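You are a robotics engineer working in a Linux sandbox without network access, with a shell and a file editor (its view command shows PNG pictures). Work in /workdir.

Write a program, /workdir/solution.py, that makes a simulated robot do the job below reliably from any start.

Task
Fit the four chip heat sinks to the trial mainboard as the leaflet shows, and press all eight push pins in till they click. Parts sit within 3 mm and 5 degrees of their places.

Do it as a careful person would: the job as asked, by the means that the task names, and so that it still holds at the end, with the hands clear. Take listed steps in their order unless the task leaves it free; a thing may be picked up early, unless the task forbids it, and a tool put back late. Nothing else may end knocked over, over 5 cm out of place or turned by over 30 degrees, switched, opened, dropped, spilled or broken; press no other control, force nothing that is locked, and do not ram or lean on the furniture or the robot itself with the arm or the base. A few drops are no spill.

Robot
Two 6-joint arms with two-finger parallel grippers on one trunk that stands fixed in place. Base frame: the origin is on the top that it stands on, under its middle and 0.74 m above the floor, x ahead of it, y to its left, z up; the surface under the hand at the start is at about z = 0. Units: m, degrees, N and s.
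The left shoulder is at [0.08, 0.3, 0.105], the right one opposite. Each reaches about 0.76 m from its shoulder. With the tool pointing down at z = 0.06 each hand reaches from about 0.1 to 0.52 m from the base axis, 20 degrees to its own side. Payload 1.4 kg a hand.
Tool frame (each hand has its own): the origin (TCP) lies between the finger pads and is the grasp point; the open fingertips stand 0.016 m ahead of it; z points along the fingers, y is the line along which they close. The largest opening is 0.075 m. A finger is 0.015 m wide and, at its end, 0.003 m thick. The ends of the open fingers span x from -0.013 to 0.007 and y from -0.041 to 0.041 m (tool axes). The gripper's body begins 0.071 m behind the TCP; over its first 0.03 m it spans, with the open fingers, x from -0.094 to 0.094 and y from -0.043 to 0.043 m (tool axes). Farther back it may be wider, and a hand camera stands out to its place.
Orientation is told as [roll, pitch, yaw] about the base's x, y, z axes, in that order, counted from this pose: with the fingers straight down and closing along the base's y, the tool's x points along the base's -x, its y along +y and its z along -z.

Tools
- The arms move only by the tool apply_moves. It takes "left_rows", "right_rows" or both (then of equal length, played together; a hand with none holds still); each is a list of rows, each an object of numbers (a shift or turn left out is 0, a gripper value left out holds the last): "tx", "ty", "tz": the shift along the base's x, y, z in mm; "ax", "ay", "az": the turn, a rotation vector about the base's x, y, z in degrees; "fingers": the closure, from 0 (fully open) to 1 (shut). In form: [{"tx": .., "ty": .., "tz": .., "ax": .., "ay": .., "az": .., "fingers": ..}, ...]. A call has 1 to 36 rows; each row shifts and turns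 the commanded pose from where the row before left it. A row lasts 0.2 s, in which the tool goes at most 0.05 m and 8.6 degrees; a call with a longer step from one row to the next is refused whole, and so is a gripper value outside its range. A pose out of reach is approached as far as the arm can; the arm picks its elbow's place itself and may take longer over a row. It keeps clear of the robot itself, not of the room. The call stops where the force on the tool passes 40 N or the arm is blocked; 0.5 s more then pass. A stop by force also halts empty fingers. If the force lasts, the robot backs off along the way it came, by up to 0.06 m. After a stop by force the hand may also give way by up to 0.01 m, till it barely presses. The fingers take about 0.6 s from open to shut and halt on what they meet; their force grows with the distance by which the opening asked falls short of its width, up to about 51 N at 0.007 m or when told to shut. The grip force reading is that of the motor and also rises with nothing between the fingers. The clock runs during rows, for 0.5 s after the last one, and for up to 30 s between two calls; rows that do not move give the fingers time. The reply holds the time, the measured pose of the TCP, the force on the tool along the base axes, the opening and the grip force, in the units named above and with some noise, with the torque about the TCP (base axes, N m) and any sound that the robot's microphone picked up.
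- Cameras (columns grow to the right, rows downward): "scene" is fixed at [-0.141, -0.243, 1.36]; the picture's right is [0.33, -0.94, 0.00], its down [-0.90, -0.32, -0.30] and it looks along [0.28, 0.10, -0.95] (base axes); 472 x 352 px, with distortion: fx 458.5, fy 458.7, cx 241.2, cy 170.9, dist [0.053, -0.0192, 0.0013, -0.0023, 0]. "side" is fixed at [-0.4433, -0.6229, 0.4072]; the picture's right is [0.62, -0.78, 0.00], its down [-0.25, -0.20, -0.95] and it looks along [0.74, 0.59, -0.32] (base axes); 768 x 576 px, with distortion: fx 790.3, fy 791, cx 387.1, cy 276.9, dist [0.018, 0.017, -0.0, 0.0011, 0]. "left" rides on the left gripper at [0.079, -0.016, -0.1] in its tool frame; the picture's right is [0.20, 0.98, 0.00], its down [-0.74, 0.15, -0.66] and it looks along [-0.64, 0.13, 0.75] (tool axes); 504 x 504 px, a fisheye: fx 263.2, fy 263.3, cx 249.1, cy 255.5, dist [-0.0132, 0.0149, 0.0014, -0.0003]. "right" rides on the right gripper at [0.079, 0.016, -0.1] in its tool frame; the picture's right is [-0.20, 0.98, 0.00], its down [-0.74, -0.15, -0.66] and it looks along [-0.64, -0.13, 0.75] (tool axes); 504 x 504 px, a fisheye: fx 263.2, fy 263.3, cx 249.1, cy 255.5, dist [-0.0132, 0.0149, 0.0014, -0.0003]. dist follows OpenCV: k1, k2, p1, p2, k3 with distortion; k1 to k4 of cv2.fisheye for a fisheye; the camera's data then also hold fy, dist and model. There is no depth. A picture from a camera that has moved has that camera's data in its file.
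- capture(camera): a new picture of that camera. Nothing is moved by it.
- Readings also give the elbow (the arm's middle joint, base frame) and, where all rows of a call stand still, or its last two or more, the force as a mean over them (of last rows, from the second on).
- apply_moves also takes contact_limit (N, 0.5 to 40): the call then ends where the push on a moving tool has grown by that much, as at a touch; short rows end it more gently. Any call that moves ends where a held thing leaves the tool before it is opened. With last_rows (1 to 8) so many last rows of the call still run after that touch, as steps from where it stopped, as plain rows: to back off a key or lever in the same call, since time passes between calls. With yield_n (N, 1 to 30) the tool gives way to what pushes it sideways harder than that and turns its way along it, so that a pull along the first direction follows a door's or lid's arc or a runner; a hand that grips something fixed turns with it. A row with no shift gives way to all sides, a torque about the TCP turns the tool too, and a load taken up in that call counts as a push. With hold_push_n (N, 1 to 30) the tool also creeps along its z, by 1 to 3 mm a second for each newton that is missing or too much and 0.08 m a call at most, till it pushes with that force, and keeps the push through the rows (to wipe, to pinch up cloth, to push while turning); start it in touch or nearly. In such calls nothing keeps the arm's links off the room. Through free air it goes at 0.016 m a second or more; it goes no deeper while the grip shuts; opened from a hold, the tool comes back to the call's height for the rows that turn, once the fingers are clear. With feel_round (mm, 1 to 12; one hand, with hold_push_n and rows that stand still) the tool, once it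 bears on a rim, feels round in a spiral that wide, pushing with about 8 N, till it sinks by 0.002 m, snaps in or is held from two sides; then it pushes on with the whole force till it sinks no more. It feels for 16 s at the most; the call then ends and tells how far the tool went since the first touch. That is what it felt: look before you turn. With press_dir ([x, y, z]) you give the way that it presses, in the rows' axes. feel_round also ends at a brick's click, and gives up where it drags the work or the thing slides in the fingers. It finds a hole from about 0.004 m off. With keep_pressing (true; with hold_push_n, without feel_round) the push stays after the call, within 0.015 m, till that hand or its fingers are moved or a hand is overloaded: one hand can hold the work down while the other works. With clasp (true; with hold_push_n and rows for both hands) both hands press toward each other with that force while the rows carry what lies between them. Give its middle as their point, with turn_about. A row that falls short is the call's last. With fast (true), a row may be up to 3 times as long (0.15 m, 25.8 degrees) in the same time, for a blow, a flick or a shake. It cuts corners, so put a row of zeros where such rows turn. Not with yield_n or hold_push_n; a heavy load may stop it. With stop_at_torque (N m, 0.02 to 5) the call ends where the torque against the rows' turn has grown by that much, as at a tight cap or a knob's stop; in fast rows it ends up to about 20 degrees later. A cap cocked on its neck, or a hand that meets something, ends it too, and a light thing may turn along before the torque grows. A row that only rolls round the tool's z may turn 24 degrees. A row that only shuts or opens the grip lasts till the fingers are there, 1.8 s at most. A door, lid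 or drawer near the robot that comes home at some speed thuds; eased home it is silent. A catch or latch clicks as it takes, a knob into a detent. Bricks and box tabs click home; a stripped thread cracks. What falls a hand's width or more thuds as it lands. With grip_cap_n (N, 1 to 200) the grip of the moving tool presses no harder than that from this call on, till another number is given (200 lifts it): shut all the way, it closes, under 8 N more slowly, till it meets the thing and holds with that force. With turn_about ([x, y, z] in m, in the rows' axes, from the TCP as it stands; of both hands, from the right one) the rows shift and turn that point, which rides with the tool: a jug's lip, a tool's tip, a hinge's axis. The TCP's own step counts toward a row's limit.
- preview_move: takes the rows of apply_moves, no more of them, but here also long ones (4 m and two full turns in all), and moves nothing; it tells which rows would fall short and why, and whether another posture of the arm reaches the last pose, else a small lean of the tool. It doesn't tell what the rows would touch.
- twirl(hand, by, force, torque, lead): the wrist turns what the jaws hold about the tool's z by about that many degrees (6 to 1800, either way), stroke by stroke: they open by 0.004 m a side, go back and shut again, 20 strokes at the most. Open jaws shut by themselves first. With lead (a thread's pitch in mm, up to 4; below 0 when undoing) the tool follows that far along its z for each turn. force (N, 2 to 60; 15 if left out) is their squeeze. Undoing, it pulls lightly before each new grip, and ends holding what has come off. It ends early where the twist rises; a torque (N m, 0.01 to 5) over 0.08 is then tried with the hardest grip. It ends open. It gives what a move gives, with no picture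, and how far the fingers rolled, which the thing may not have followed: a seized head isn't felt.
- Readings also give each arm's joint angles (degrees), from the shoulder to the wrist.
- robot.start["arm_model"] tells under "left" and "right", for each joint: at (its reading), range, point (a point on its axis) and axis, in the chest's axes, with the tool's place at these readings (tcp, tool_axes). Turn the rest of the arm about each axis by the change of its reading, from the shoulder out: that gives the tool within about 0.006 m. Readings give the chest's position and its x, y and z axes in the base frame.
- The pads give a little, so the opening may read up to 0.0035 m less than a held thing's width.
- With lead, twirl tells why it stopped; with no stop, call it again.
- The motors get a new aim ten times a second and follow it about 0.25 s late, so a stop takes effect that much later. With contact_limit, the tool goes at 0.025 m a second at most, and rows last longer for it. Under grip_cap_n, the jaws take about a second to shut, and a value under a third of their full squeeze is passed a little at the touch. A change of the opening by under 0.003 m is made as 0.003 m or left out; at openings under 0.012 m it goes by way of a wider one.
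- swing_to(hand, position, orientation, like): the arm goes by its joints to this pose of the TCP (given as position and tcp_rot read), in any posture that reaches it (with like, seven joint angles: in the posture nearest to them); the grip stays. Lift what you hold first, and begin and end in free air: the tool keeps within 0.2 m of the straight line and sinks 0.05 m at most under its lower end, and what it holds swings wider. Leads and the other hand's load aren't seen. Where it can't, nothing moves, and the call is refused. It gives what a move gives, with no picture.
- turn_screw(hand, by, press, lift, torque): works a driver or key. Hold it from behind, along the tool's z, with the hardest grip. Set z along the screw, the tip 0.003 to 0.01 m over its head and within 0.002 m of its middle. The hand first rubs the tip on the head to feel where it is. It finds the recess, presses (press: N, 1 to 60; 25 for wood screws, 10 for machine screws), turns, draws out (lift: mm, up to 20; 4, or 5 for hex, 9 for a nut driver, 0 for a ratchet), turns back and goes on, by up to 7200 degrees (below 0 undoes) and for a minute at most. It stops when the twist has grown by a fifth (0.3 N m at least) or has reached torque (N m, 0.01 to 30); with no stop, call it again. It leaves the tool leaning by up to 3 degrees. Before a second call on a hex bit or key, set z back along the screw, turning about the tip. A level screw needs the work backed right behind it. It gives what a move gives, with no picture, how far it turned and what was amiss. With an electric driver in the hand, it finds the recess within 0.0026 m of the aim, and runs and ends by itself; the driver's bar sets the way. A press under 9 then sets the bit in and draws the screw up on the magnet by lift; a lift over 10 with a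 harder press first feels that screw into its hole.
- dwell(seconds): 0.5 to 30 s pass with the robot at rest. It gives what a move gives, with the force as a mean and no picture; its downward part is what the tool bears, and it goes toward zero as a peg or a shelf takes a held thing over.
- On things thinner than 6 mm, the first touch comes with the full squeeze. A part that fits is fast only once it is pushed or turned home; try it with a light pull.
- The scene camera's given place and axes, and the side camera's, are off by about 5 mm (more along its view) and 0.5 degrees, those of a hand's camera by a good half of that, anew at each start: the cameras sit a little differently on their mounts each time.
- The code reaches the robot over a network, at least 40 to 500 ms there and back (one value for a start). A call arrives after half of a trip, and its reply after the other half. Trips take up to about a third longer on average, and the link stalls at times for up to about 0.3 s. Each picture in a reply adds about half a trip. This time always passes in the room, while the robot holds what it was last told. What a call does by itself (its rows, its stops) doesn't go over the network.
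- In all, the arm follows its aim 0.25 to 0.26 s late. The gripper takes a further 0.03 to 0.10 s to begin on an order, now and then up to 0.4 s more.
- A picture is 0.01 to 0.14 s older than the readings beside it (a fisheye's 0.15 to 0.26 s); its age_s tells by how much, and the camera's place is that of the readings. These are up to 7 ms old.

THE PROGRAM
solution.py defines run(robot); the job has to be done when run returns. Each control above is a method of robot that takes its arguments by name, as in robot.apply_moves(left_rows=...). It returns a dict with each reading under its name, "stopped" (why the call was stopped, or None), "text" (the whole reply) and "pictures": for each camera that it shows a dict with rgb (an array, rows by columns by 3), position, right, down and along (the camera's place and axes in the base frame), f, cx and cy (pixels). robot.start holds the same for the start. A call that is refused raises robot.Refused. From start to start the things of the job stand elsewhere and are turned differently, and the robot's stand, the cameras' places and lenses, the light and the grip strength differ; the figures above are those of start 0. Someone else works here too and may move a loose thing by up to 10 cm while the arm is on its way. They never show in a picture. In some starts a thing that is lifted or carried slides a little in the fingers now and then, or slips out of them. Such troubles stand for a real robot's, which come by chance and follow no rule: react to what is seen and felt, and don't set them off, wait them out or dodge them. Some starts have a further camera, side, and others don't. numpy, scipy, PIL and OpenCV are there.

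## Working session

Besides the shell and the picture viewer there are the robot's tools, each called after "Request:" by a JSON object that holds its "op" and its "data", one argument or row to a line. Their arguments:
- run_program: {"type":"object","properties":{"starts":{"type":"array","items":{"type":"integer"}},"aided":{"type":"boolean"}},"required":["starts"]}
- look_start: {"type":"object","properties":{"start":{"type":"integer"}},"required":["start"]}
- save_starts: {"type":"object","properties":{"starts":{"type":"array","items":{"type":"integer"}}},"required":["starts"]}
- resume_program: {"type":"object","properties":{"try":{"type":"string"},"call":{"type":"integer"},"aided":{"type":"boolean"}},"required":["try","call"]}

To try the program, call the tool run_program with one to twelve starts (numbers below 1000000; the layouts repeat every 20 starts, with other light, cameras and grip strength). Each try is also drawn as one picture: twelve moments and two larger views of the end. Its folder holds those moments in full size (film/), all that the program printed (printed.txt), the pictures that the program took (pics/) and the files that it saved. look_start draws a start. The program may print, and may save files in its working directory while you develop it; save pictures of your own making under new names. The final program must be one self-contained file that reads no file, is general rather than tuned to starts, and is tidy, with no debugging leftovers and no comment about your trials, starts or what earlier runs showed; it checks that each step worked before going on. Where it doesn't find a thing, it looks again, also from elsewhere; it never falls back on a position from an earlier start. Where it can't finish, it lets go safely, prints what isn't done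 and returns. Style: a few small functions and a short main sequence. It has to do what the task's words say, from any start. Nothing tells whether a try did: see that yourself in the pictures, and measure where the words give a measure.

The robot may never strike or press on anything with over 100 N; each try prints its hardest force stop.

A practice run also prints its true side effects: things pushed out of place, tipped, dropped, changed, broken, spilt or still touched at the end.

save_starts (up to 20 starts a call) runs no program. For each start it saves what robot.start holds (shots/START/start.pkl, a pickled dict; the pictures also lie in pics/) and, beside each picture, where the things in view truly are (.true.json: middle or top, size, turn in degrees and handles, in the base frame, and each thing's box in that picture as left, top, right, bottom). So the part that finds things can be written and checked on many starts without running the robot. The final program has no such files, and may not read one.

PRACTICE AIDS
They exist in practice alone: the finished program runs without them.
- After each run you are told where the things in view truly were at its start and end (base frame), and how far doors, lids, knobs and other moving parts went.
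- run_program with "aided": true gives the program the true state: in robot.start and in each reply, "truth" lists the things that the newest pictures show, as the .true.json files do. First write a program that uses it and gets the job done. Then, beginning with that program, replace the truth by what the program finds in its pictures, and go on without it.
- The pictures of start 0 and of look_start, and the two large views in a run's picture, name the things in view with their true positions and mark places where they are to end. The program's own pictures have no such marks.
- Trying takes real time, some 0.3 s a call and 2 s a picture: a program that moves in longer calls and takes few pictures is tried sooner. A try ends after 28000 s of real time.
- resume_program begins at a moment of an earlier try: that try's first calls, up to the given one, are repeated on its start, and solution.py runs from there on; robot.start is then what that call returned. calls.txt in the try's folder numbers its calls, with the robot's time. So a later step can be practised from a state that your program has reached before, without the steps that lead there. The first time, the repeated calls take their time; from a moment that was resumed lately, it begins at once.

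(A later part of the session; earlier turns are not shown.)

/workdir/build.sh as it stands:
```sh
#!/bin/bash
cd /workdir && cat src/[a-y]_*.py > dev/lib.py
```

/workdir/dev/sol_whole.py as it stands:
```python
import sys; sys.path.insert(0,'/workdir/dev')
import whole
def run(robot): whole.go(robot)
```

View /tmp/end.png

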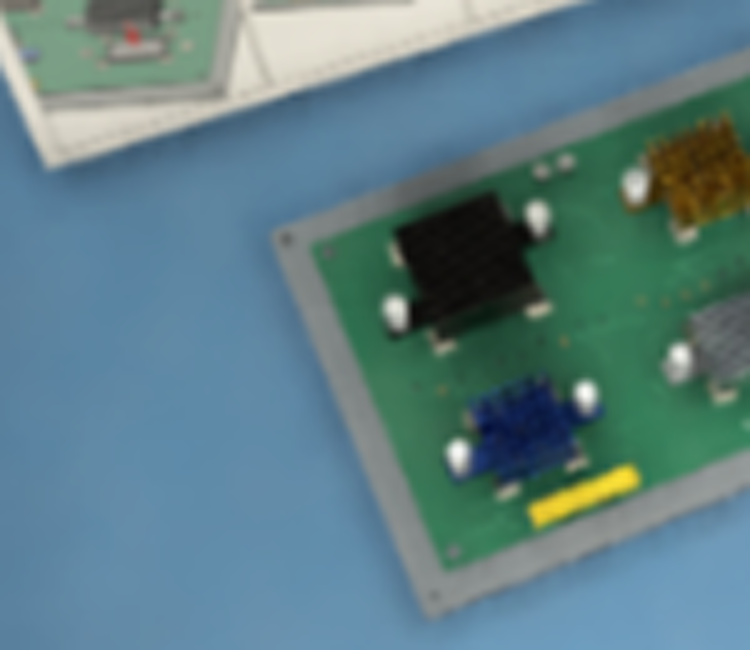

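```bash
cd /workdir && sed -n 326,385p runs/095_start135/calls.txt | awk '{printf "%s:%s:%s  ", $1,$2,substr($4,1,2)}'; echo; ls runs/095_start135/pics | sort -n | awk -F_ '$1>325 && $1<400' | grep png | tr '\n' ' '
```

```text
326:748.4:ca  327:755.8:ap  328:756.7:sw  329:759.1:ap  330:759.4:pr  331:760.5:ap  332:768.9:ap  333:773.0:ap  334:774.0:sw  335:774.3:ca  336:776.3:ap  337:777.6:ap  338:779.8:ap  339:781.1:ap  340:783.3:ap  341:788.3:ap  342:789.3:sw  343:791.3:ap  344:792.6:ap  345:794.0:ap  346:795.3:ap  347:796.7:ap  348:798.1:ap  349:799.5:ap  350:801.4:ap  351:802.6:ap  352:804.0:ap  353:805.9:ap  354:808.2:ap  355:808.5:pr  356:809.7:ap  357:816.0:ap  358:817.0:sw  359:817.3:ca  360:819.3:ap  361:821.1:ap  362:822.5:ap  363:824.4:ap  364:828.3:ap  365:830.2:ap  366:835.9:ap  367:836.8:sw  368:838.6:ap  369:846.4:ap  370:847.4:sw  371:847.7:ca  372:855.9:ap  373:856.8:ap  374:857.9:sw  375:859.9:ap  376:865.3:ap  377:866.3:sw  378:866.5:ca  379:873.9:ap  380:875.0:sw  381:875.2:ca  382:883.4:ap  383:886.7:ap  384:887.7:sw  385:897.2:ap  
326_left.png 332_left.png 336_left.png 340_left.png 347_left.png 351_left.png 356_left.png 363_left.png 367_left.png 371_left.png 381_left.png 
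```

```bash
cd /workdir && ./build.sh && cp dev/sol_whole.py solution.py && cat dev/exp.py | head -60; cat dev/cs.sh
```

```text
import sys; sys.path+=['/workdir/dev','/workdir']
from lib import *; from tap import *
def fresh(b):
    for a in b.arms: a.load=getattr(a,'load',None)
    for t in b.things:
        if t.kind!='pin': t.__dict__.update(Sink(t.kind,t.place).__dict__|{k:v for k,v in t.__dict__.items() if k in ('done',)})
    return b
def resume(robot,f):
    robot=Tap(robot); d=load(f); b=fresh(d['bench']); b.robot=robot
    for a in b.arms: a.robot=robot
    return robot,b,d
def tr(robot,name,near):
    c=[x for x in robot.last if name in x['name']]
    if not c: return None
    x=min(c,key=lambda x:norm(np.array(x['centre'])-near)); return x['centre'],x['yaw'],x['tilt']
import copy, glob, json, lib
REC=[]
def record(b,robot):
    """Notes what was known at each look, so that the views can be made again offline."""
    look=Arm.look
    def noted(arm):
        v=look(arm); f=sys._getframe(1)
        names=[]
        while f and len(names)<3: names.append(f.f_code.co_name); f=f.f_back
        thing=sys._getframe(1).f_locals.get('thing')
        r=dict(n=robot.n,by=names,lens={k:x for k,x in v.lens.items() if k!='rgb'},place=v.place,gap=v.gap,hand=arm.hand,mount=arm.mount,tool=arm.tool,q=arm.q,
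               load=copy.copy(arm.load),thing=copy.copy(thing),things=[copy.copy(t) for t in b.things],board=b.board,truth=robot.__dict__.get('last'))
        pickle.dump(r,open('rec.pkl','ab')); return v
    Arm.look=noted
class FakeArm: pass
def views_of(run,by=None):
    casts={'left':[],'right':[]}; rs=[]; f=open(run+'/rec.pkl','rb')
    try:
        while True: rs.append(pickle.load(f))
    except EOFError: pass
    fs=sorted(glob.glob(run+'/pics/*_left.png')+glob.glob(run+'/pics/*_right.png'),key=lambda s:int(s.split('/')[-1].split('_')[0]))[-len(rs):]
    for r,name in zip(rs,fs):
        if by and not set(by.split())&set(r['by']): continue
        assert r['hand'] in name
        v=View(dict(r['lens'],rgb=cv2.imread(name)[...,::-1].copy()),casts[r['hand']],r['place']); v.gap=r['gap']; v.arm=a=FakeArm(); v.r=r; v.name=name
        a.mount,a.tool,a.hand,a.load,a.gap=r['mount'],r['tool'],r['hand'],r['load'],r['gap']
        yield v
def true_alpha(robot,a):
    c=tr(robot,'pin',a.tool[:3,3]); al=np.radians(np.arange(-10,100,0.5)); e=abs(np.arccos(-(a.tool@spin(np.outer(al,Y)))[:,2,2])/DEG-c[2])
    return [round(x/DEG) for k,x in enumerate(al[1:-1],1) if e[k]<min(e[k-1],e[k+1])]
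def words(r): return [l for l in r['text'].split('\n') if l and not any(l.startswith(a) for a in ('left_','right_','chest','clock')) and 'joints allow' not in l]
#!/bin/bash
# very compact: only the lines that show something unusual
r=$1; shift
for s in "$@"; do echo "=== $s"; python /workdir/dev/cl.py ${r}_start$s | cut -c1-${W:-200} | awk 'NR==1 || /TROUBLE|search|cut short|Trace|Error|board!/ || / m-/ || / m0\./ || (/ins / && (!/\*$/ || gsub(/\|/,"|")>2)) || (/seat/ && (gsub(/\|/,"|")>1 || !/ok/)) {print}' | uniq | head -${N:-30}; echo "picks: $(grep -c '^pick' /workdir/runs/${r}_start$s/log.txt) sinks: $(grep -c '^seat' /workdir/runs/${r}_start$s/log.txt) inserts: $(grep -c '^insert' /workdir/runs/${r}_start$s/log.txt)"; done
```

Request:
{"op": "run_program", "data": {
  "starts": [135],
  "aided": true
}}

```text
start 135: the program ran to its end; ended at 1682 s after 855 calls; force stops 0; side effects: none; picture: runs/096_start135/film.png
truly, at the start (base frame, m): chip heat sink middle [0.495, 0.302, 0.013], turned -29.0 degrees; chip heat sink middle [0.185, 0.324, 0.009], turned 25.0 degrees; chip heat sink middle [0.207, 0.188, 0.012], turned -8.0 degrees; chip heat sink middle [0.343, 0.145, 0.008], turned -78.0 degrees; push pin middle [0.27, 0.041, 0.012], turned 106.0 degrees; push pin middle [0.421, -0.352, 0.004], turned -109.0 degrees; push pin middle [0.458, -0.248, 0.004], turned -46.0 degrees; push pin middle [0.331, -0.459, 0.004], turned 84.0 degrees; push pin middle [0.495, 0.028, 0.004], turned 39.0 degrees; push pin middle [0.474, -0.078, 0.004], turned 11.0 degrees; push pin middle [0.171, -0.167, 0.004], turned -114.0 degrees; push pin middle [0.266, -0.323, 0.004], turned -104.0 degrees; carton middle [0.48, 0.475, 0.045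], turned 0.0 degrees; carton middle [0.48, -0.555, 0.045], turned 0.0 degrees; trial mainboard leaflet middle [0.624, -0.04, 0.133], turned -90.0 degrees; carton middle [0.48, 0.705, 0.045], turned 0.0 degrees
truly, at the end (base frame, m): chip heat sink middle [0.4, 0.008, 0.026], turned -90.0 degrees; chip heat sink middle [0.402, -0.11, 0.022], turned 90.0 degrees; chip heat sink middle [0.318, 0.014, 0.025], turned -90.0 degrees; chip heat sink middle [0.32, -0.104, 0.021], turned -90.0 degrees; push pin middle [0.391, 0.046, 0.021], turned 105.0 degrees; push pin middle [0.398, -0.143, 0.021], turned -128.0 degrees; push pin middle [0.406, -0.077, 0.021], turned 74.0 degrees; push pin middle [0.32, -0.146, 0.021], turned -38.0 degrees; push pin middle [0.32, -0.062, 0.021], turned 112.0 degrees; push pin middle [0.32, -0.017, 0.021], turned 105.0 degrees; push pin middle [0.316, 0.045, 0.021], turned 157.0 degrees; push pin middle [0.409, -0.03, 0.021], turned -77.0 degrees; carton middle [0.48, -0.555, 0.045], turned 0.0 degrees; carton middle [0.48, 0.475, 0.045], turned 0.0 degrees
0 troubles; All four sinks are seated and all eight pins have clicked.
```

```bash
cd /workdir && cat > solution.py <<'E'
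def run(robot):
    print(robot.start["stopped"]); print(robot.start["text"][:900])
E
```

```text
(no output)
```

Request:
{"op": "resume_program", "data": {
  "try": "095_start135",
  "call": 364,
  "aided": true
}}

```text
start 135: the program ran to its end; ended at 828 s after 0 calls; force stops 0; side effects: none; picture: runs/097_start135/film.png
truly, at the start (base frame, m): chip heat sink middle [0.495, 0.302, 0.013], turned -29.0 degrees; chip heat sink middle [0.185, 0.324, 0.009], turned 25.0 degrees; chip heat sink middle [0.207, 0.188, 0.012], turned -8.0 degrees; chip heat sink middle [0.343, 0.145, 0.008], turned -78.0 degrees; push pin middle [0.27, 0.041, 0.012], turned 106.0 degrees; push pin middle [0.421, -0.352, 0.004], turned -109.0 degrees; push pin middle [0.458, -0.248, 0.004], turned -46.0 degrees; push pin middle [0.331, -0.459, 0.004], turned 84.0 degrees; push pin middle [0.495, 0.028, 0.004], turned 39.0 degrees; push pin middle [0.474, -0.078, 0.004], turned 11.0 degrees; push pin middle [0.171, -0.167, 0.004], turned -114.0 degrees; push pin middle [0.266, -0.323, 0.004], turned -104.0 degrees; carton middle [0.48, 0.475, 0.045], turned 0.0 degrees; carton middle [0.48, -0.555, 0.045], turned 0.0 degrees; trial mainboard leaflet middle [0.624, -0.04, 0.133], turned -90.0 degrees; carton middle [0.48, 0.705, 0.045], turned 0.0 degrees
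truly, at the end (base frame, m): chip heat sink middle [0.398, 0.01, 0.026], turned -116.0 degrees; chip heat sink middle [0.185, 0.324, 0.009], turned 25.0 degrees; chip heat sink middle [0.207, 0.188, 0.012], turned -8.0 degrees; chip heat sink middle [0.343, 0.145, 0.008], turned -78.0 degrees; push pin middle [0.208, 0.046, 0.004], turned 156.0 degrees; push pin middle [0.421, -0.352, 0.004], turned -109.0 degrees; push pin middle [0.458, -0.248, 0.004], turned -46.0 degrees; push pin middle [0.331, -0.459, 0.004], turned 84.0 degrees; push pin middle [0.495, 0.028, 0.004], turned 39.0 degrees; push pin middle [0.474, -0.078, 0.004], turned 11.0 degrees; push pin middle [0.171, -0.167, 0.004], turned -114.0 degrees; push pin middle [0.266, -0.323, 0.004], turned -104.0 degrees; trial mainboard leaflet middle [0.624, -0.04, 0.133], turned -90.0 degrees; carton middle [0.48, -0.555, 0.045], turned 0.0 degrees
stopped in row 15 (left hand): the held thing left the tool; the commanded pose is now the measured one
clock: 828.3
left_position: [0.3948, 0.0109, 0.0669]
left_tcp_rot: [-0.5, -22.5, -90.0]
left_force: [1.6, -0.5, 1.4]
left_mean force: [-0.95, 0.73, 0.06]
left_ft_torque: [0.03, 0.05, -0.01]
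left_finger_gap: 0.0167
left_grasp_force: 0.1
left_joint angles: [38.4, 32.0, 0.0, 76.3, 57.8, 72.2, -49.5]
left_elbow: [0.1851, 0.201, 0.3288]
right_position: [0.1422, -0.588, 0.2058]
right_tcp_rot: [3.6, -20.8, -81.0]
right_force: [1.1, -1.1, 0.2]
right_mean force: [0.18, 0.05, 0.25]
right_ft_torque: [-0.01, 0.04, -0.02]
right_finger_gap: 0.0749
right_grasp_force: 0.0
right_joint angles: [-75.8, -1.3, 0.0, 87.4, 72.9, 88.2, 4.8]
right_elbow: [0.063, -0.3129, 0.369]
left joints allow a turn about the tool's z of: [60.0, -170.0]
chest position: [0.0001, -0.0001, 0.1048]
chest axes: [[1.0, 0.0, 0.0], [0.0, 1.0, 0.0], [0.0, 0.0, 1.0]]
stopped in row 15 (left hand): the held thing left the tool; the comm
```

```bash
cd /workdir && cp dev/final_v4.py solution.py && cmp solution.py runs/095_start130/solution.py && echo same
```

```text
same
```

Request:
{"op": "run_program", "data": {
  "starts": [136,137,138,139,140,141]
}}

```text
start 136: the program ran to its end; ended at 1493 s after 748 calls; force stops 0; side effects: none; picture: runs/098_start136/film.png
truly, at the start (base frame, m): chip heat sink middle [0.181, 0.208, 0.013], turned -127.0 degrees; chip heat sink middle [0.325, 0.382, 0.009], turned -138.0 degrees; chip heat sink middle [0.368, 0.54, 0.012], turned 171.0 degrees; chip heat sink middle [0.205, 0.426, 0.008], turned -3.0 degrees; push pin middle [0.197, -0.232, 0.004], turned 172.0 degrees; push pin middle [0.264, -0.193, 0.004], turned -123.0 degrees; push pin middle [0.213, -0.044, 0.004], turned 132.0 degrees; push pin middle [0.516, -0.082, 0.004], turned -37.0 degrees; push pin middle [0.228, 0.239, 0.004], turned 174.0 degrees; push pin middle [0.21, 0.011, 0.004], turned 102.0 degrees; push pin middle [0.442, -0.092, 0.004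], turned 56.0 degrees; push pin middle [0.344, 0.005, 0.004], turned -103.0 degrees; carton middle [0.48, -0.355, 0.045], turned 0.0 degrees; trial mainboard leaflet middle [0.625, 0.176, 0.133], turned -91.0 degrees; carton middle [0.48, 0.675, 0.045], turned 0.0 degrees
truly, at the end (base frame, m): chip heat sink middle [0.4, 0.208, 0.026], turned 90.0 degrees; chip heat sink middle [0.402, 0.09, 0.022], turned 90.0 degrees; chip heat sink middle [0.318, 0.214, 0.025], turned 90.0 degrees; chip heat sink middle [0.32, 0.096, 0.021], turned -90.0 degrees; push pin middle [0.406, 0.123, 0.021], turned 165.0 degrees; push pin middle [0.398, 0.057, 0.021], turned -112.0 degrees; push pin middle [0.409, 0.17, 0.021], turned -157.0 degrees; push pin middle [0.32, 0.138, 0.021], turned 105.0 degrees; push pin middle [0.316, 0.245, 0.021], turned -15.0 degrees; push pin middle [0.391, 0.246, 0.021], turned 75.0 degrees; push pin middle [0.32, 0.183, 0.021], turned -106.0 degrees; push pin middle [0.32, 0.054, 0.021], turned -7.0 degrees; carton middle [0.48, 0.675, 0.045], turned 0.0 degrees; carton middle [0.48, -0.355, 0.045], turned 0.0 degrees
All four sinks are seated and all eight pins have clicked.

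start 137: the program ran to its end; ended at 2080 s after 1437 calls; force stops 0; side effects: none; picture: runs/098_start137/film.png
truly, at the start (base frame, m): chip heat sink middle [0.124, 0.049, 0.013], turned 100.0 degrees; chip heat sink middle [0.4, 0.175, 0.009], turned 167.0 degrees; chip heat sink middle [0.194, 0.194, 0.012], turned -48.0 degrees; chip heat sink middle [0.341, 0.312, 0.008], turned 121.0 degrees; push pin middle [0.361, -0.176, 0.004], turned -171.0 degrees; push pin middle [0.448, -0.068, 0.004], turned -108.0 degrees; push pin middle [0.358, -0.307, 0.004], turned 123.0 degrees; push pin middle [0.313, -0.03, 0.015], turned 24.0 degrees; push pin middle [0.415, -0.176, 0.004], turned -7.0 degrees; push pin middle [0.051, -0.147, 0.004], turned -169.0 degrees; push pin middle [0.356, -0.027, 0.018], turned -137.0 degrees; push pin middle [0.175, -0.174, 0.004], turned -12.0 degrees; carton middle [0.43, -0.505, 0.045], turned 0.0 degrees; carton middle [0.43, 0.525, 0.045], turned 0.0 degrees; trial mainboard leaflet middle [0.578, 0.003, 0.133], turned -90.0 degrees
truly, at the end (base frame, m): chip heat sink middle [0.35, 0.058, 0.026], turned 90.0 degrees; chip heat sink middle [0.352, -0.06, 0.022], turned 90.0 degrees; chip heat sink middle [0.268, 0.064, 0.025], turned -90.0 degrees; chip heat sink middle [0.27, -0.054, 0.021], turned 90.0 degrees; push pin middle [0.341, 0.096, 0.021], turned 165.0 degrees; push pin middle [0.27, -0.012, 0.021], turned 98.0 degrees; push pin middle [0.266, 0.095, 0.021], turned -172.0 degrees; push pin middle [0.359, 0.02, 0.021], turned 142.0 degrees; push pin middle [0.348, -0.093, 0.021], turned -107.0 degrees; push pin middle [0.27, -0.096, 0.021], turned -98.0 degrees; push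 pin middle [0.27, 0.033, 0.021], turned -128.0 degrees; push pin middle [0.356, -0.027, 0.021], turned 163.0 degrees; carton middle [0.43, 0.525, 0.045], turned 0.0 degrees; carton middle [0.43, -0.505, 0.045], turned 0.0 degrees; carton middle [0.43, 0.755, 0.045], turned 0.0 degrees
Trouble: the silver part is no longer where it was
Trouble: the left arm was stopped on its way
Trouble: the left arm was stopped on its way
Trouble: the left arm was stopped on its way
Trouble: the left arm was stopped on its way
Trouble: the left arm was stopped on its way
Trouble: the left arm was stopped on its way
Trouble: the left arm was stopped on its way
All four sinks are seated and all eight pins have clicked.

start 138: the program ran to its end; ended at 1815 s after 903 calls; force stops 0; side effects: none; picture: runs/098_start138/film.png
truly, at the start (base frame, m): chip heat sink middle [0.43, 0.225, 0.013], turned -19.0 degrees; chip heat sink middle [0.359, 0.373, 0.009], turned 109.0 degrees; chip heat sink middle [0.274, 0.392, 0.012], turned -90.0 degrees; chip heat sink middle [0.251, 0.227, 0.008], turned 135.0 degrees; push pin middle [0.416, -0.204, 0.004], turned 87.0 degrees; push pin middle [0.481, 0.071, 0.004], turned -66.0 degrees; push pin middle [0.501, 0.016, 0.004], turned -54.0 degrees; push pin middle [0.479, -0.012, 0.004], turned -124.0 degrees; push pin middle [0.268, 0.09, 0.011], turned 142.0 degrees; push pin middle [0.203, -0.109, 0.004], turned -177.0 degrees; push pin middle [0.429, -0.272, 0.004], turned -37.0 degrees; push pin middle [0.351, -0.299, 0.004], turned -2.0 degrees; carton middle [0.48, -0.455, 0.045], turned 0.0 degrees; carton middle [0.48, 0.575, 0.045], turned 0.0 degrees; trial mainboard leaflet middle [0.624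, 0.06, 0.133], turned -90.0 degrees
truly, at the end (base frame, m): chip heat sink middle [0.4, 0.108, 0.026], turned -90.0 degrees; chip heat sink middle [0.402, -0.01, 0.022], turned -90.0 degrees; chip heat sink middle [0.318, 0.114, 0.025], turned -90.0 degrees; chip heat sink middle [0.32, -0.004, 0.021], turned 90.0 degrees; push pin middle [0.409, 0.07, 0.021], turned -105.0 degrees; push pin middle [0.32, 0.038, 0.021], turned 119.0 degrees; push pin middle [0.32, 0.083, 0.021], turned -82.0 degrees; push pin middle [0.406, 0.023, 0.021], turned -165.0 degrees; push pin middle [0.316, 0.145, 0.021], turned 45.0 degrees; push pin middle [0.391, 0.146, 0.021], turned 127.0 degrees; push pin middle [0.398, -0.043, 0.021], turned -98.0 degrees; push pin middle [0.32, -0.046, 0.021], turned -150.0 degrees; carton middle [0.48, 0.575, 0.045], turned 0.0 degrees; carton middle [0.48, -0.455, 0.045], turned 0.0 degrees; carton middle [0.48, 0.805, 0.045], turned 0.0 degrees
All four sinks are seated and all eight pins have clicked.

start 139: the program ran to its end; ended at 2227 s after 1009 calls; force stops 0; side effects: none; picture: runs/098_start139/film.png
truly, at the start (base frame, m): chip heat sink middle [0.399, 0.158, 0.013], turned -64.0 degrees; chip heat sink middle [0.346, 0.283, 0.009], turned -132.0 degrees; chip heat sink middle [0.151, 0.088, 0.012], turned -22.0 degrees; chip heat sink middle [0.248, 0.183, 0.008], turned 12.0 degrees; push pin middle [0.476, -0.222, 0.004], turned 179.0 degrees; push pin middle [0.396, 0.377, 0.004], turned -86.0 degrees; push pin middle [0.435, -0.323, 0.004], turned -46.0 degrees; push pin middle [0.157, -0.213, 0.004], turned -12.0 degrees; push pin middle [0.218, -0.209, 0.004], turned -50.0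 degrees; push pin middle [0.308, -0.417, 0.004], turned -67.0 degrees; push pin middle [0.306, -0.175, 0.011], turned -179.0 degrees; push pin middle [0.432, -0.232, 0.004], turned -31.0 degrees; carton middle [0.48, 0.475, 0.045], turned 0.0 degrees; carton middle [0.48, -0.555, 0.045], turned 0.0 degrees; trial mainboard leaflet middle [0.624, -0.04, 0.133], turned -90.0 degrees; carton middle [0.48, 0.705, 0.045], turned 0.0 degrees
truly, at the end (base frame, m): chip heat sink middle [0.4, 0.008, 0.026], turned -90.0 degrees; chip heat sink middle [0.402, -0.11, 0.022], turned 90.0 degrees; chip heat sink middle [0.318, 0.014, 0.025], turned -90.0 degrees; chip heat sink middle [0.32, -0.104, 0.021], turned 90.0 degrees; push pin middle [0.409, -0.03, 0.021], turned -75.0 degrees; push pin middle [0.32, -0.062, 0.021], turned 82.0 degrees; push pin middle [0.32, -0.017, 0.021], turned 171.0 degrees; push pin middle [0.316, 0.045, 0.021], turned 53.0 degrees; push pin middle [0.32, -0.146, 0.021], turned -17.0 degrees; push pin middle [0.391, 0.046, 0.021], turned 52.0 degrees; push pin middle [0.406, -0.077, 0.021], turned 74.0 degrees; carton middle [0.48, -0.555, 0.045], turned 0.0 degrees; carton middle [0.48, 0.475, 0.045], turned 0.0 degrees
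Trouble: the silver part is no longer where it was
All four sinks are seated and all eight pins have clicked.

start 140: the program ran to its end; ended at 2003 s after 1004 calls; force stops 0; side effects: none; picture: runs/098_start140/film.png
truly, at the start (base frame, m): chip heat sink middle [0.396, 0.153, 0.013], turned 8.0 degrees; chip heat sink middle [0.203, 0.183, 0.009], turned -162.0 degrees; chip heat sink middle [0.372, 0.257, 0.012], turned -73.0 degrees; chip heat sink middle [0.184, 0.016, 0.008], turned 129.0 degrees; push pin middle [0.3, -0.411, 0.004], turned 80.0 degrees; push pin middle [0.268, -0.121, 0.011], turned -170.0 degrees; push pin middle [0.173, -0.417, 0.004], turned 114.0 degrees; push pin middle [0.219, -0.079, 0.004], turned -164.0 degrees; push pin middle [0.452, -0.029, 0.011], turned -84.0 degrees; push pin middle [0.479, -0.202, 0.004], turned -40.0 degrees; push pin middle [0.272, -0.221, 0.004], turned -63.0 degrees; push pin middle [0.157, -0.091, 0.004], turned -47.0 degrees; carton middle [0.48, 0.475, 0.045], turned 0.0 degrees; carton middle [0.48, -0.555, 0.045], turned 0.0 degrees; trial mainboard leaflet middle [0.607, 0.068, 0.133], turned -95.0 degrees; carton middle [0.48, 0.705, 0.045], turned 0.0 degrees
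truly, at the end (base frame, m): chip heat sink middle [0.4, 0.008, 0.026], turned -90.0 degrees; chip heat sink middle [0.402, -0.11, 0.022], turned -90.0 degrees; chip heat sink middle [0.318, 0.014, 0.025], turned -90.0 degrees; chip heat sink middle [0.32, -0.104, 0.021], turned 90.0 degrees; push pin middle [0.32, -0.062, 0.021], turned 22.0 degrees; push pin middle [0.406, -0.077, 0.021], turned 127.0 degrees; push pin middle [0.316, 0.045, 0.021], turned 157.0 degrees; push pin middle [0.391, 0.046, 0.021], turned -166.0 degrees; push pin middle [0.32, -0.146, 0.021], turned 45.0 degrees; push pin middle [0.398, -0.143, 0.021], turned -134.0 degrees; push pin middle [0.32, -0.017, 0.021], turned -105.0 degrees; carton middle [0.48, -0.555, 0.045], turned 0.0 degrees; carton middle [0.48, 0.475, 0.045], turned 0.0 degrees; carton middle [0.48, 0.705, 0.045], turned 0.0 degrees; fin pack middle [0.285, 0.925, 0.01], turned -90.0 degrees
Trouble: the pin does not go in
All four sinks are seated and all eight pins have clicked.

start 141: the program ran to its end; ended at 1685 s after 812 calls; force stops 0; side effects: none; picture: runs/098_start141/film.png
truly, at the start (base frame, m): chip heat sink middle [0.493, 0.402, 0.013], turned 66.0 degrees; chip heat sink middle [0.287, 0.311, 0.009], turned -8.0 degrees; chip heat sink middle [0.215, 0.424, 0.012], turned 17.0 degrees; chip heat sink middle [0.226, 0.054, 0.008], turned -105.0 degrees; push pin middle [0.275, -0.144, 0.004], turned 26.0 degrees; push pin middle [0.201, -0.29, 0.004], turned 23.0 degrees; push pin middle [0.281, -0.295, 0.004], turned 120.0 degrees; push pin middle [0.478, -0.213, 0.004], turned -106.0 degrees; push pin middle [0.334, -0.124, 0.004], turned -58.0 degrees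; push pin middle [0.185, -0.051, 0.004], turned -146.0 degrees; push pin middle [0.156, -0.169, 0.004], turned -4.0 degrees; push pin middle [0.434, -0.106, 0.004], turned 158.0 degrees; carton middle [0.48, -0.455, 0.045], turned 0.0 degrees; trial mainboard leaflet middle [0.596, 0.077, 0.133], turned -87.0 degrees; carton middle [0.48, 0.575, 0.045], turned 0.0 degrees
truly, at the end (base frame, m): chip heat sink middle [0.4, 0.108, 0.026], turned -90.0 degrees; chip heat sink middle [0.402, -0.01, 0.022], turned -90.0 degrees; chip heat sink middle [0.318, 0.114, 0.025], turned 90.0 degrees; chip heat sink middle [0.32, -0.004, 0.021], turned -90.0 degrees; push pin middle [0.406, 0.023, 0.021], turned 98.0 degrees; push pin middle [0.316, 0.145, 0.021], turned -75.0 degrees; push pin middle [0.32, 0.038, 0.021], turned 105.0 degrees; push pin middle [0.32, 0.083, 0.021], turned -60.0 degrees; push pin middle [0.409, 0.07, 0.021], turned -75.0 degrees; push pin middle [0.391, 0.146, 0.021], turned 45.0 degrees; push pin middle [0.32, -0.046, 0.021], turned -58.0 degrees; push pin middle [0.398, -0.043, 0.021], turned -16.0 degrees; carton middle [0.48, 0.575, 0.045], turned 0.0 degrees; carton middle [0.48, -0.455, 0.045], turned 0.0 degrees; carton middle [0.48, 0.805, 0.045], turned 0.0 degrees
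Trouble: the pin part is no longer where it was
All four sinks are seated and all eight pins have clicked.
```

```bash
cd /workdir && cat > dev/endzoom.py <<'E'
import sys,glob,cv2,numpy as np
out=[]
for r in sys.argv[1:]:
    im=cv2.imread(sorted(glob.glob(f'runs/{r}/film/11_*.png'))[0]); b,g,rr=[im[...,k].astype(float) for k in range(3)]
    m=cv2.blur(((g>1.4*rr)&(g>1.15*b)&(g>85)).astype(np.float32),(90,70)); y,x=np.unravel_index(m[:300].argmax(),m[:300].shape)
    crop=cv2.getRectSubPix(im,(160,130),(float(x),float(y))); out.append(cv2.resize(crop,None,fx=4,fy=4,interpolation=cv2.INTER_CUBIC))
cv2.imwrite('/tmp/end.png',np.hstack(out))
E
python dev/endzoom.py 098_start139 098_start140
cat > dev/seq.py <<'E'
import sys
L=[l.split() for l in open(f'/workdir/runs/{sys.argv[1]}/calls.txt')]
s=''
for n,t,_,k in L:
    c={'apply_moves':'m','capture':'C','preview_move':'P','swing_to':'s'}[k]
    if int(n)%100==1: s+=f'\n{n} {t}: '
    s+=c
print(s)
E
mv dev/seq.py dev/callseq.py; python dev/callseq.py 098_start137
```

```text
1 3.0: msmsCmsmsCmmsCmmsCmmsCmmsCmmsCmmsCmmsCmmsCmmsCmmsCmmsmmsCmmsCmmsCmmsCmmsCmmsCmmsCmmsCmmsCmmsCmsmmsCm
101 215.9: sCmsCmsCmsCmsCmmsCmsCmsCmsCmsmmsCmsCmsCmsCmsCmsCmsCmsCmsCmsCmsmmsCmmsCmmsCmmsCmmsCmmsmmsCmmsCmmmsCms
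201 468.9: PmmsCmmmmmmmmsmmmmmmmsCmsCmsmPmmsCmmmmmmmsmmmmmmmsmPmmsCmmmmmmsCmCmmmmmmmCmsmPmmsCmmmmmmsCmCmmmmmmmm
301 655.4: mmmmmCmsmPmmmsCmmmmmmmmmmmmmsCmCmmmmmmmmmmmmCmsPmmsCmsCmmsmmsCmsCmsmPmmsCmmmmmsCmCmmmmmmmmCmsmPmmsCm
401 846.7: mmmmmsmmsmmmmmmmmmmmmmsmsCmsmCmmmmmmmmmmPmmsCmmmmmmmmsmmsmmmmmmmmmmmmsmsCmsmCmmmmmmmmmmPmmsCmmmmmmmm
501 1044.1: smmsmmmmmmmmmmmmmsmsCmsmCmmmmmmmmmmmmmmmmmmmsmPmmsCmmmmmsmmsmmmmmmmmmmmmmsmsCmsmCmmmmmmmmmmsmPmmsCmm
601 1239.1: mmmmsmmsmmmmmmmmmmmmmsmsCmsmCmmmmmmmmmmPPPPPPPPPPmmsCmmmmmmsmmmmmmmPmmsCmmmmmmsmmsmmmmmmmmmmmmmsmsCm
701 1418.8: smCmmmmmmmmmmmPPPPPPPPPmsmPmmmsCmmmmmmmmmmmmmsmmmmmmmmmmmmmPmmsCmmmmmsmmsmmmmmmmmmmmmsmsCmsmCmmmmmmm
801 1585.2: mmmsmPPPPPPPPPPPmPPPPmPPmPPPPPPPPPPPPPPPPPPPPPPPPPPPPPPPPPPPmPPPPPmmmmmmmmmsmPPPPPPPPPPPPPmPPmPPPPPP
901 1651.1: PPPPPPPPPPPPPPPPPPPPPPPPPPPPPmPPPPPmmmmmmmmmsmPPPPPPPPPPPPPPPmPPmPPPPPPPPPPPPPPPPPPPPPPPPPPPPPPPPPPP
1001 1704.5: mPPPPPmmmmmmmmmsmPPPPPPPPPPPPPPPmPPmPPPPPPPPPPPPPPPPPPPPPPPPPPPPPPPPPPPmPPPPPmmmmmmmmmsmPPPPPPPPPPPP
1101 1786.3: PPPmPPmPPPPPPPPPPPPPPPPPPPPPPPPPPPPPPPPPPPmPPPPPmmmmmmmmmmsmPPPPPPPPPPPPPPPmPPmPPPPPPPPPPPPPPPPPPPPP
1201 1841.8: PPPPPPPPPPPPPPmPPPPPmmmmmmmmmsmPPPPPPPPPPPPPPPmPPmPPPPPPPPPPPPPPPPPPPPPPPPPPPPPPPPPPPmPPPPPmmmmmmmmm
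1301 1922.1: smPPPPPPPPPPPPPPPmPPmPPPPPPPPPPPPPPPPPPPPPPPPPPPPPPPPPPmmsCmmmmmmmmmmmmmmmsmmmmmPmmsCmmmmmsmmsmmmmmm
1401 2017.2: mmmmmmmsmsCmsmCmmmmmmmmmmmmmmmmmmmmms
```

View /tmp/end.png

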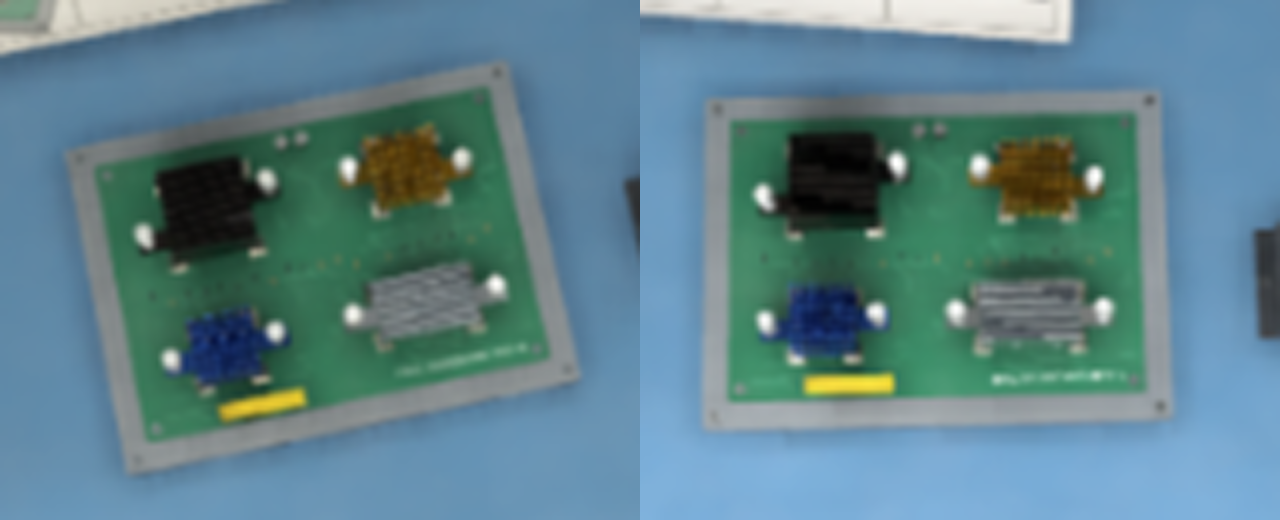

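View /workdir/runs/098_start137/film.png

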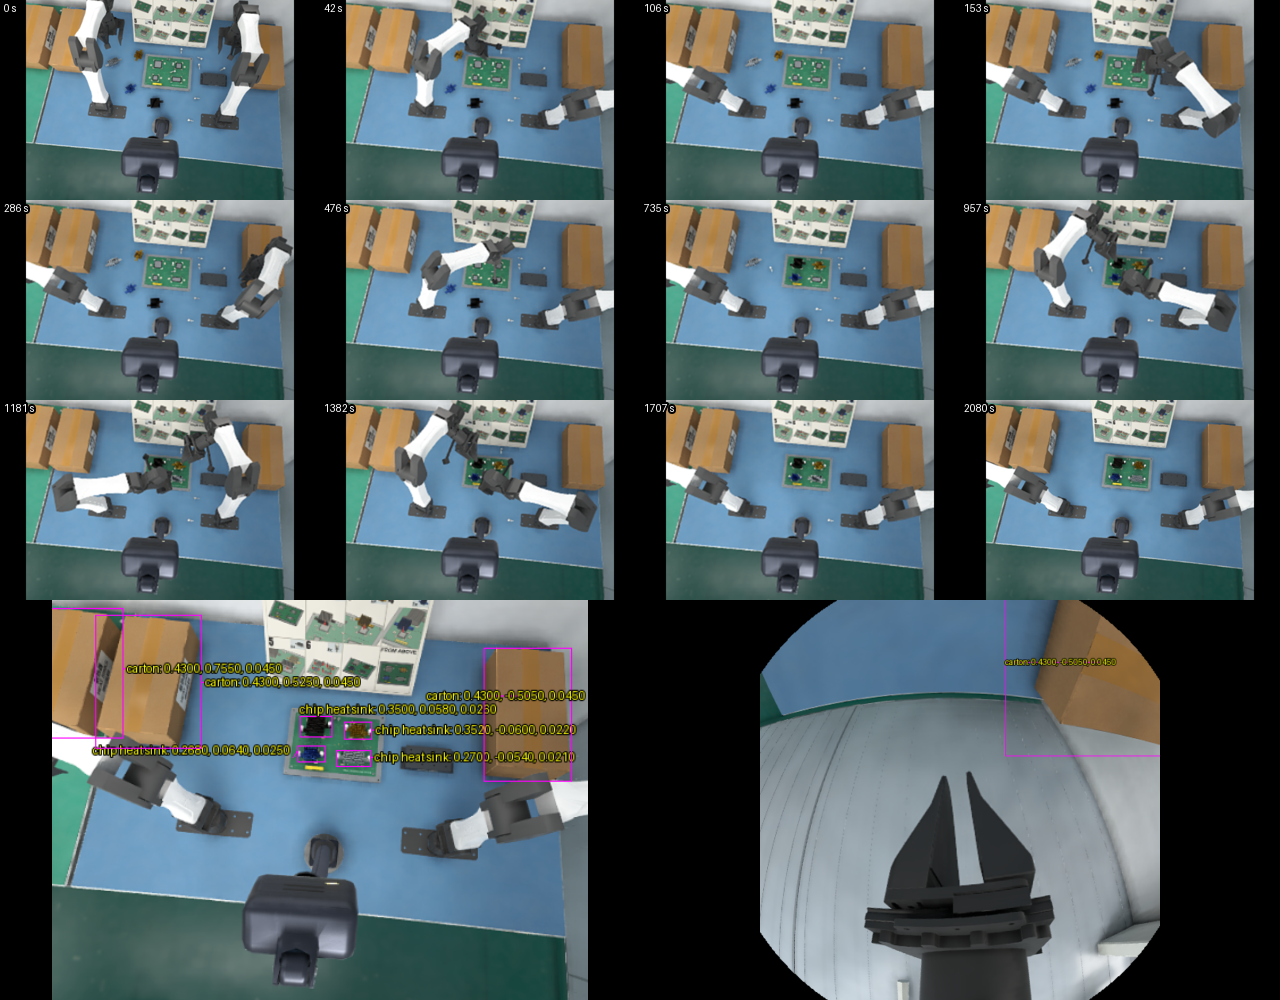

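```bash
cd /workdir && cp dev/sol_whole.py solution.py; ls -d runs/*start17 runs/*start37 runs/*start57 runs/*start77 runs/*start97 runs/*start117 2>/dev/null; for r in runs/*start57 runs/*start77 runs/*start117; do echo $r; cat $r/printed.txt | tail -3; grep -n -E "^pick pin.*\[ *[45][0-9]\.[0-9]* +-14" $r/log.txt; grep -c barred $r/log.txt; done 2>/dev/null
```

```text
runs/016_start17
runs/017_start17
runs/060_start57
runs/062_start57
runs/075_start77
runs/076_start77
runs/083_start117
runs/084_start117
runs/060_start57
5 troubles; Not fitted: the gold sink, the blue sink, the silver sink, 8 of the pins
0
runs/062_start57
0 troubles; All four sinks are seated and all eight pins have clicked.
7
runs/075_start77
11 troubles; Not fitted: 4 of the pins
11
runs/076_start77
4 troubles; All four sinks are seated and all eight pins have clicked.
53
runs/083_start117
9 troubles; Not fitted: 1 of the pins
9
runs/084_start117
1 troubles; All four sinks are seated and all eight pins have clicked.
0
```

Request:
{"op": "run_program", "data": {
  "starts": [137],
  "aided": true
}}

```text
start 137: the program ran to its end; ended at 1806 s after 946 calls; force stops 0; side effects: none; picture: runs/099_start137/film.png
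truly, at the start (base frame, m): chip heat sink middle [0.124, 0.049, 0.013], turned 100.0 degrees; chip heat sink middle [0.4, 0.175, 0.009], turned 167.0 degrees; chip heat sink middle [0.194, 0.194, 0.012], turned -48.0 degrees; chip heat sink middle [0.341, 0.312, 0.008], turned 121.0 degrees; push pin middle [0.361, -0.176, 0.004], turned -171.0 degrees; push pin middle [0.448, -0.068, 0.004], turned -108.0 degrees; push pin middle [0.358, -0.307, 0.004], turned 123.0 degrees; push pin middle [0.313, -0.03, 0.015], turned 24.0 degrees; push pin middle [0.415, -0.176, 0.004], turned -7.0 degrees; push pin middle [0.051, -0.147, 0.004], turned -169.0 degrees; push pin middle [0.356, -0.027, 0.018], turned -137.0 degrees; push pin middle [0.175, -0.174, 0.004], turned -12.0 degrees; carton middle [0.43, -0.505, 0.045], turned 0.0 degrees; carton middle [0.43, 0.525, 0.045], turned 0.0 degrees; trial mainboard leaflet middle [0.578, 0.003, 0.133], turned -90.0 degrees
truly, at the end (base frame, m): chip heat sink middle [0.35, 0.058, 0.026], turned 90.0 degrees; chip heat sink middle [0.352, -0.06, 0.022], turned 90.0 degrees; chip heat sink middle [0.268, 0.064, 0.025], turned -90.0 degrees; chip heat sink middle [0.27, -0.054, 0.021], turned 90.0 degrees; push pin middle [0.359, 0.02, 0.021], turned -104.0 degrees; push pin middle [0.27, -0.012, 0.021], turned 105.0 degrees; push pin middle [0.356, -0.027, 0.021], turned 173.0 degrees; push pin middle [0.27, 0.033, 0.021], turned 143.0 degrees; push pin middle [0.348, -0.093, 0.021], turned 178.0 degrees; push pin middle [0.27, -0.096, 0.021], turned -37.0 degrees; push pin middle [0.341, 0.096, 0.021], turned 127.0 degrees; push pin middle [0.266, 0.095, 0.021], turned -171.0 degrees; carton middle [0.43, 0.525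, 0.045], turned 0.0 degrees; carton middle [0.43, -0.505, 0.045], turned 0.0 degrees; carton middle [0.43, 0.755, 0.045], turned 0.0 degrees
1 troubles; All four sinks are seated and all eight pins have clicked.
```

```bash
cd /workdir && cp dev/final_v4.py solution.py; grep -n -E "^==|^pick|barred|TROUBLE|cut short|set down|found pin" runs/099_start137/log.txt | cut -c1-130 | tail -75; echo; grep -E "^pick pin|found pin" runs/084_start117/log.txt | cut -c1-100; grep -E "^pick pin" runs/076_start77/log.txt runs/062_start57/log.txt | cut -c1-120
```

```text
120:== fit_pin call 479 cpu 121
121:pick pin right 312 2.686 [ 169.71 -163.79    6.2 ]
136:== fit_pin call 528 cpu 126
137:pick pin left 354 2.698 [274.39 209.6    6.16]
152:== fit_pin call 578 cpu 132
153:pick pin right 396 2.646 [ 360.67 -316.48    5.2 ]
167:== fit_pin call 627 cpu 136
168:  barred 1.369
169:  barred -1.853
170:pick pin right 102 3.639 [ 406.17 -186.21    5.22]
174:set down 2.704 [135.  -70.    5.2]
176:pick pin left 354 2.704 [134.5  -69.54   5.26]
190:== fit_pin call 703 cpu 143
191:  barred 1.405
192:  barred -1.817
193:pick pin left 442 1.912 [454.06 -68.03   4.67]
198:set down 3.645 [135.  -70.    5.4]
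200:pick pin left 354 3.645 [135.3  -69.69   6.87]
214:== fit_pin call 783 cpu 151
215:  barred 1.427
216:  barred -1.795
217:  barred 1.72
218:  barred 1.72
219:  barred 1.72
220:  barred 1.72
221:  barred 1.66
222:  barred 1.545
223:  barred 1.545
224:  barred 1.545
225:  barred 1.545
226:  barred 1.371
227:  barred 1.371
228:  barred 1.371
229:  barred 1.371
230:  barred 1.35
231:  barred 1.35
232:  barred 1.35
233:  barred 1.35
234:  barred 1.35
235:  barred 1.35
236:  barred 1.35
237:  barred 1.35
238:  barred 1.331
239:  barred 1.32
240:  barred 1.32
241:  barred 1.32
242:  barred 1.32
243:  barred 1.245
244:  barred 1.245
245:  barred 1.234
246:  barred 1.234
247:  barred 1.196
248:  barred 1.196
249:  barred 1.145
250:  barred 1.145
251:  barred 1.145
252:  barred 1.145
253:  barred 1.145
254:  barred 1.145
255:  barred 1.065
256:  barred 1.065
257:pick pin right 568 1.063 [  48.   -139.67    6.69]
263:set down 3.245 [135.  -70.    5.2]
265:pick pin left 354 3.245 [134.77 -70.38   4.87]
268:TROUBLE the pin part is no longer where it was
269:== stand_back call 874 cpu 155
271:found pin 0.772 [142.13 -48.22   7.06] [ 0.17 -0.9  -0.4 ]
272:== clear_board call 892 cpu 165
273:== fit_sink black call 892 cpu 165
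274:== fit_sink gold call 892 cpu 165
275:== fit_sink blue call 892 cpu 165
276:== fit_sink silver call 892 cpu 165
277:== fit_pin call 892 cpu 165
278:pick pin right 312 3.525 [142.13 -48.22   6.7 ]
293:== stand_back call 942 cpu 168

found pin 0.89 [ 408.16 -402.72    7.41] [-0.64  0.76 -0.05]
pick pin right 761 0.776 [ 408.16 -402.72    6.7 ]
pick pin left 354 3.334 [135.39 -70.07   7.41]
found pin 0.775 [121.96 -74.97   5.51] [ 0.59  0.8  -0.13]
pick pin left 354 3.334 [121.96 -74.97   5.51]
runs/076_start77/log.txt:pick pin left 640 1.32 [157.56 -42.36   6.7 ]
runs/076_start77/log.txt:pick pin left 360 3.436 [149.48  95.2    6.7 ]
runs/076_start77/log.txt:pick pin right 354 3.011 [168.99 -31.16   4.46]
runs/076_start77/log.txt:pick pin right 584 0.215 [  50.51 -136.9     6.7 ]
runs/076_start77/log.txt:pick pin right 354 3.334 [134.21  70.6   17.6 ]
runs/076_start77/log.txt:pick pin right 354 3.334 [154.85  82.99   6.63]
runs/076_start77/log.txt:pick pin right 712 1.32 [293.99 -85.15  16.36]
runs/076_start77/log.txt:pick pin right 312 3.508 [134.88  69.69   6.5 ]
runs/062_start57/log.txt:pick pin left 574 3.7 [347.89 -21.97  29.2 ]
runs/062_start57/log.txt:pick pin left 490 0.32 [308.19 -34.82  16.07]
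runs/062_start57/log.txt:pick pin right 354 1.804 [ 166.76 -159.41    6.07]
runs/062_start57/log.txt:pick pin left 354 2.704 [ 99.49 -68.98   4.96]
runs/062_start57/log.txt:pick pin left 354 2.704 [275.18 210.35   5.33]
runs/062_start57/log.txt:pick pin right 354 2.664 [ 365.32 -169.61    5.18]
runs/062_start57/log.txt:pick pin right 396 3.08 [ 357.06 -311.51    4.61]
runs/062_start57/log.txt:pick pin right 144 3.578 [ 401.74 -179.53    8.39]
runs/062_start57/log.txt:pick pin left 354 3.334 [134.51 -70.65   8.89]
runs/062_start57/log.txt:pick pin left 442 2.044 [451.83 -62.18   4.95]
runs/062_start57/log.txt:pick pin left 354 3.334 [134.68  71.29   5.78]
runs/062_start57/log.txt:pick pin right 552 1.419 [  44.55 -132.9     7.32]
runs/062_start57/log.txt:pick pin right 312 3.328 [135.86 -70.16   5.48]
```

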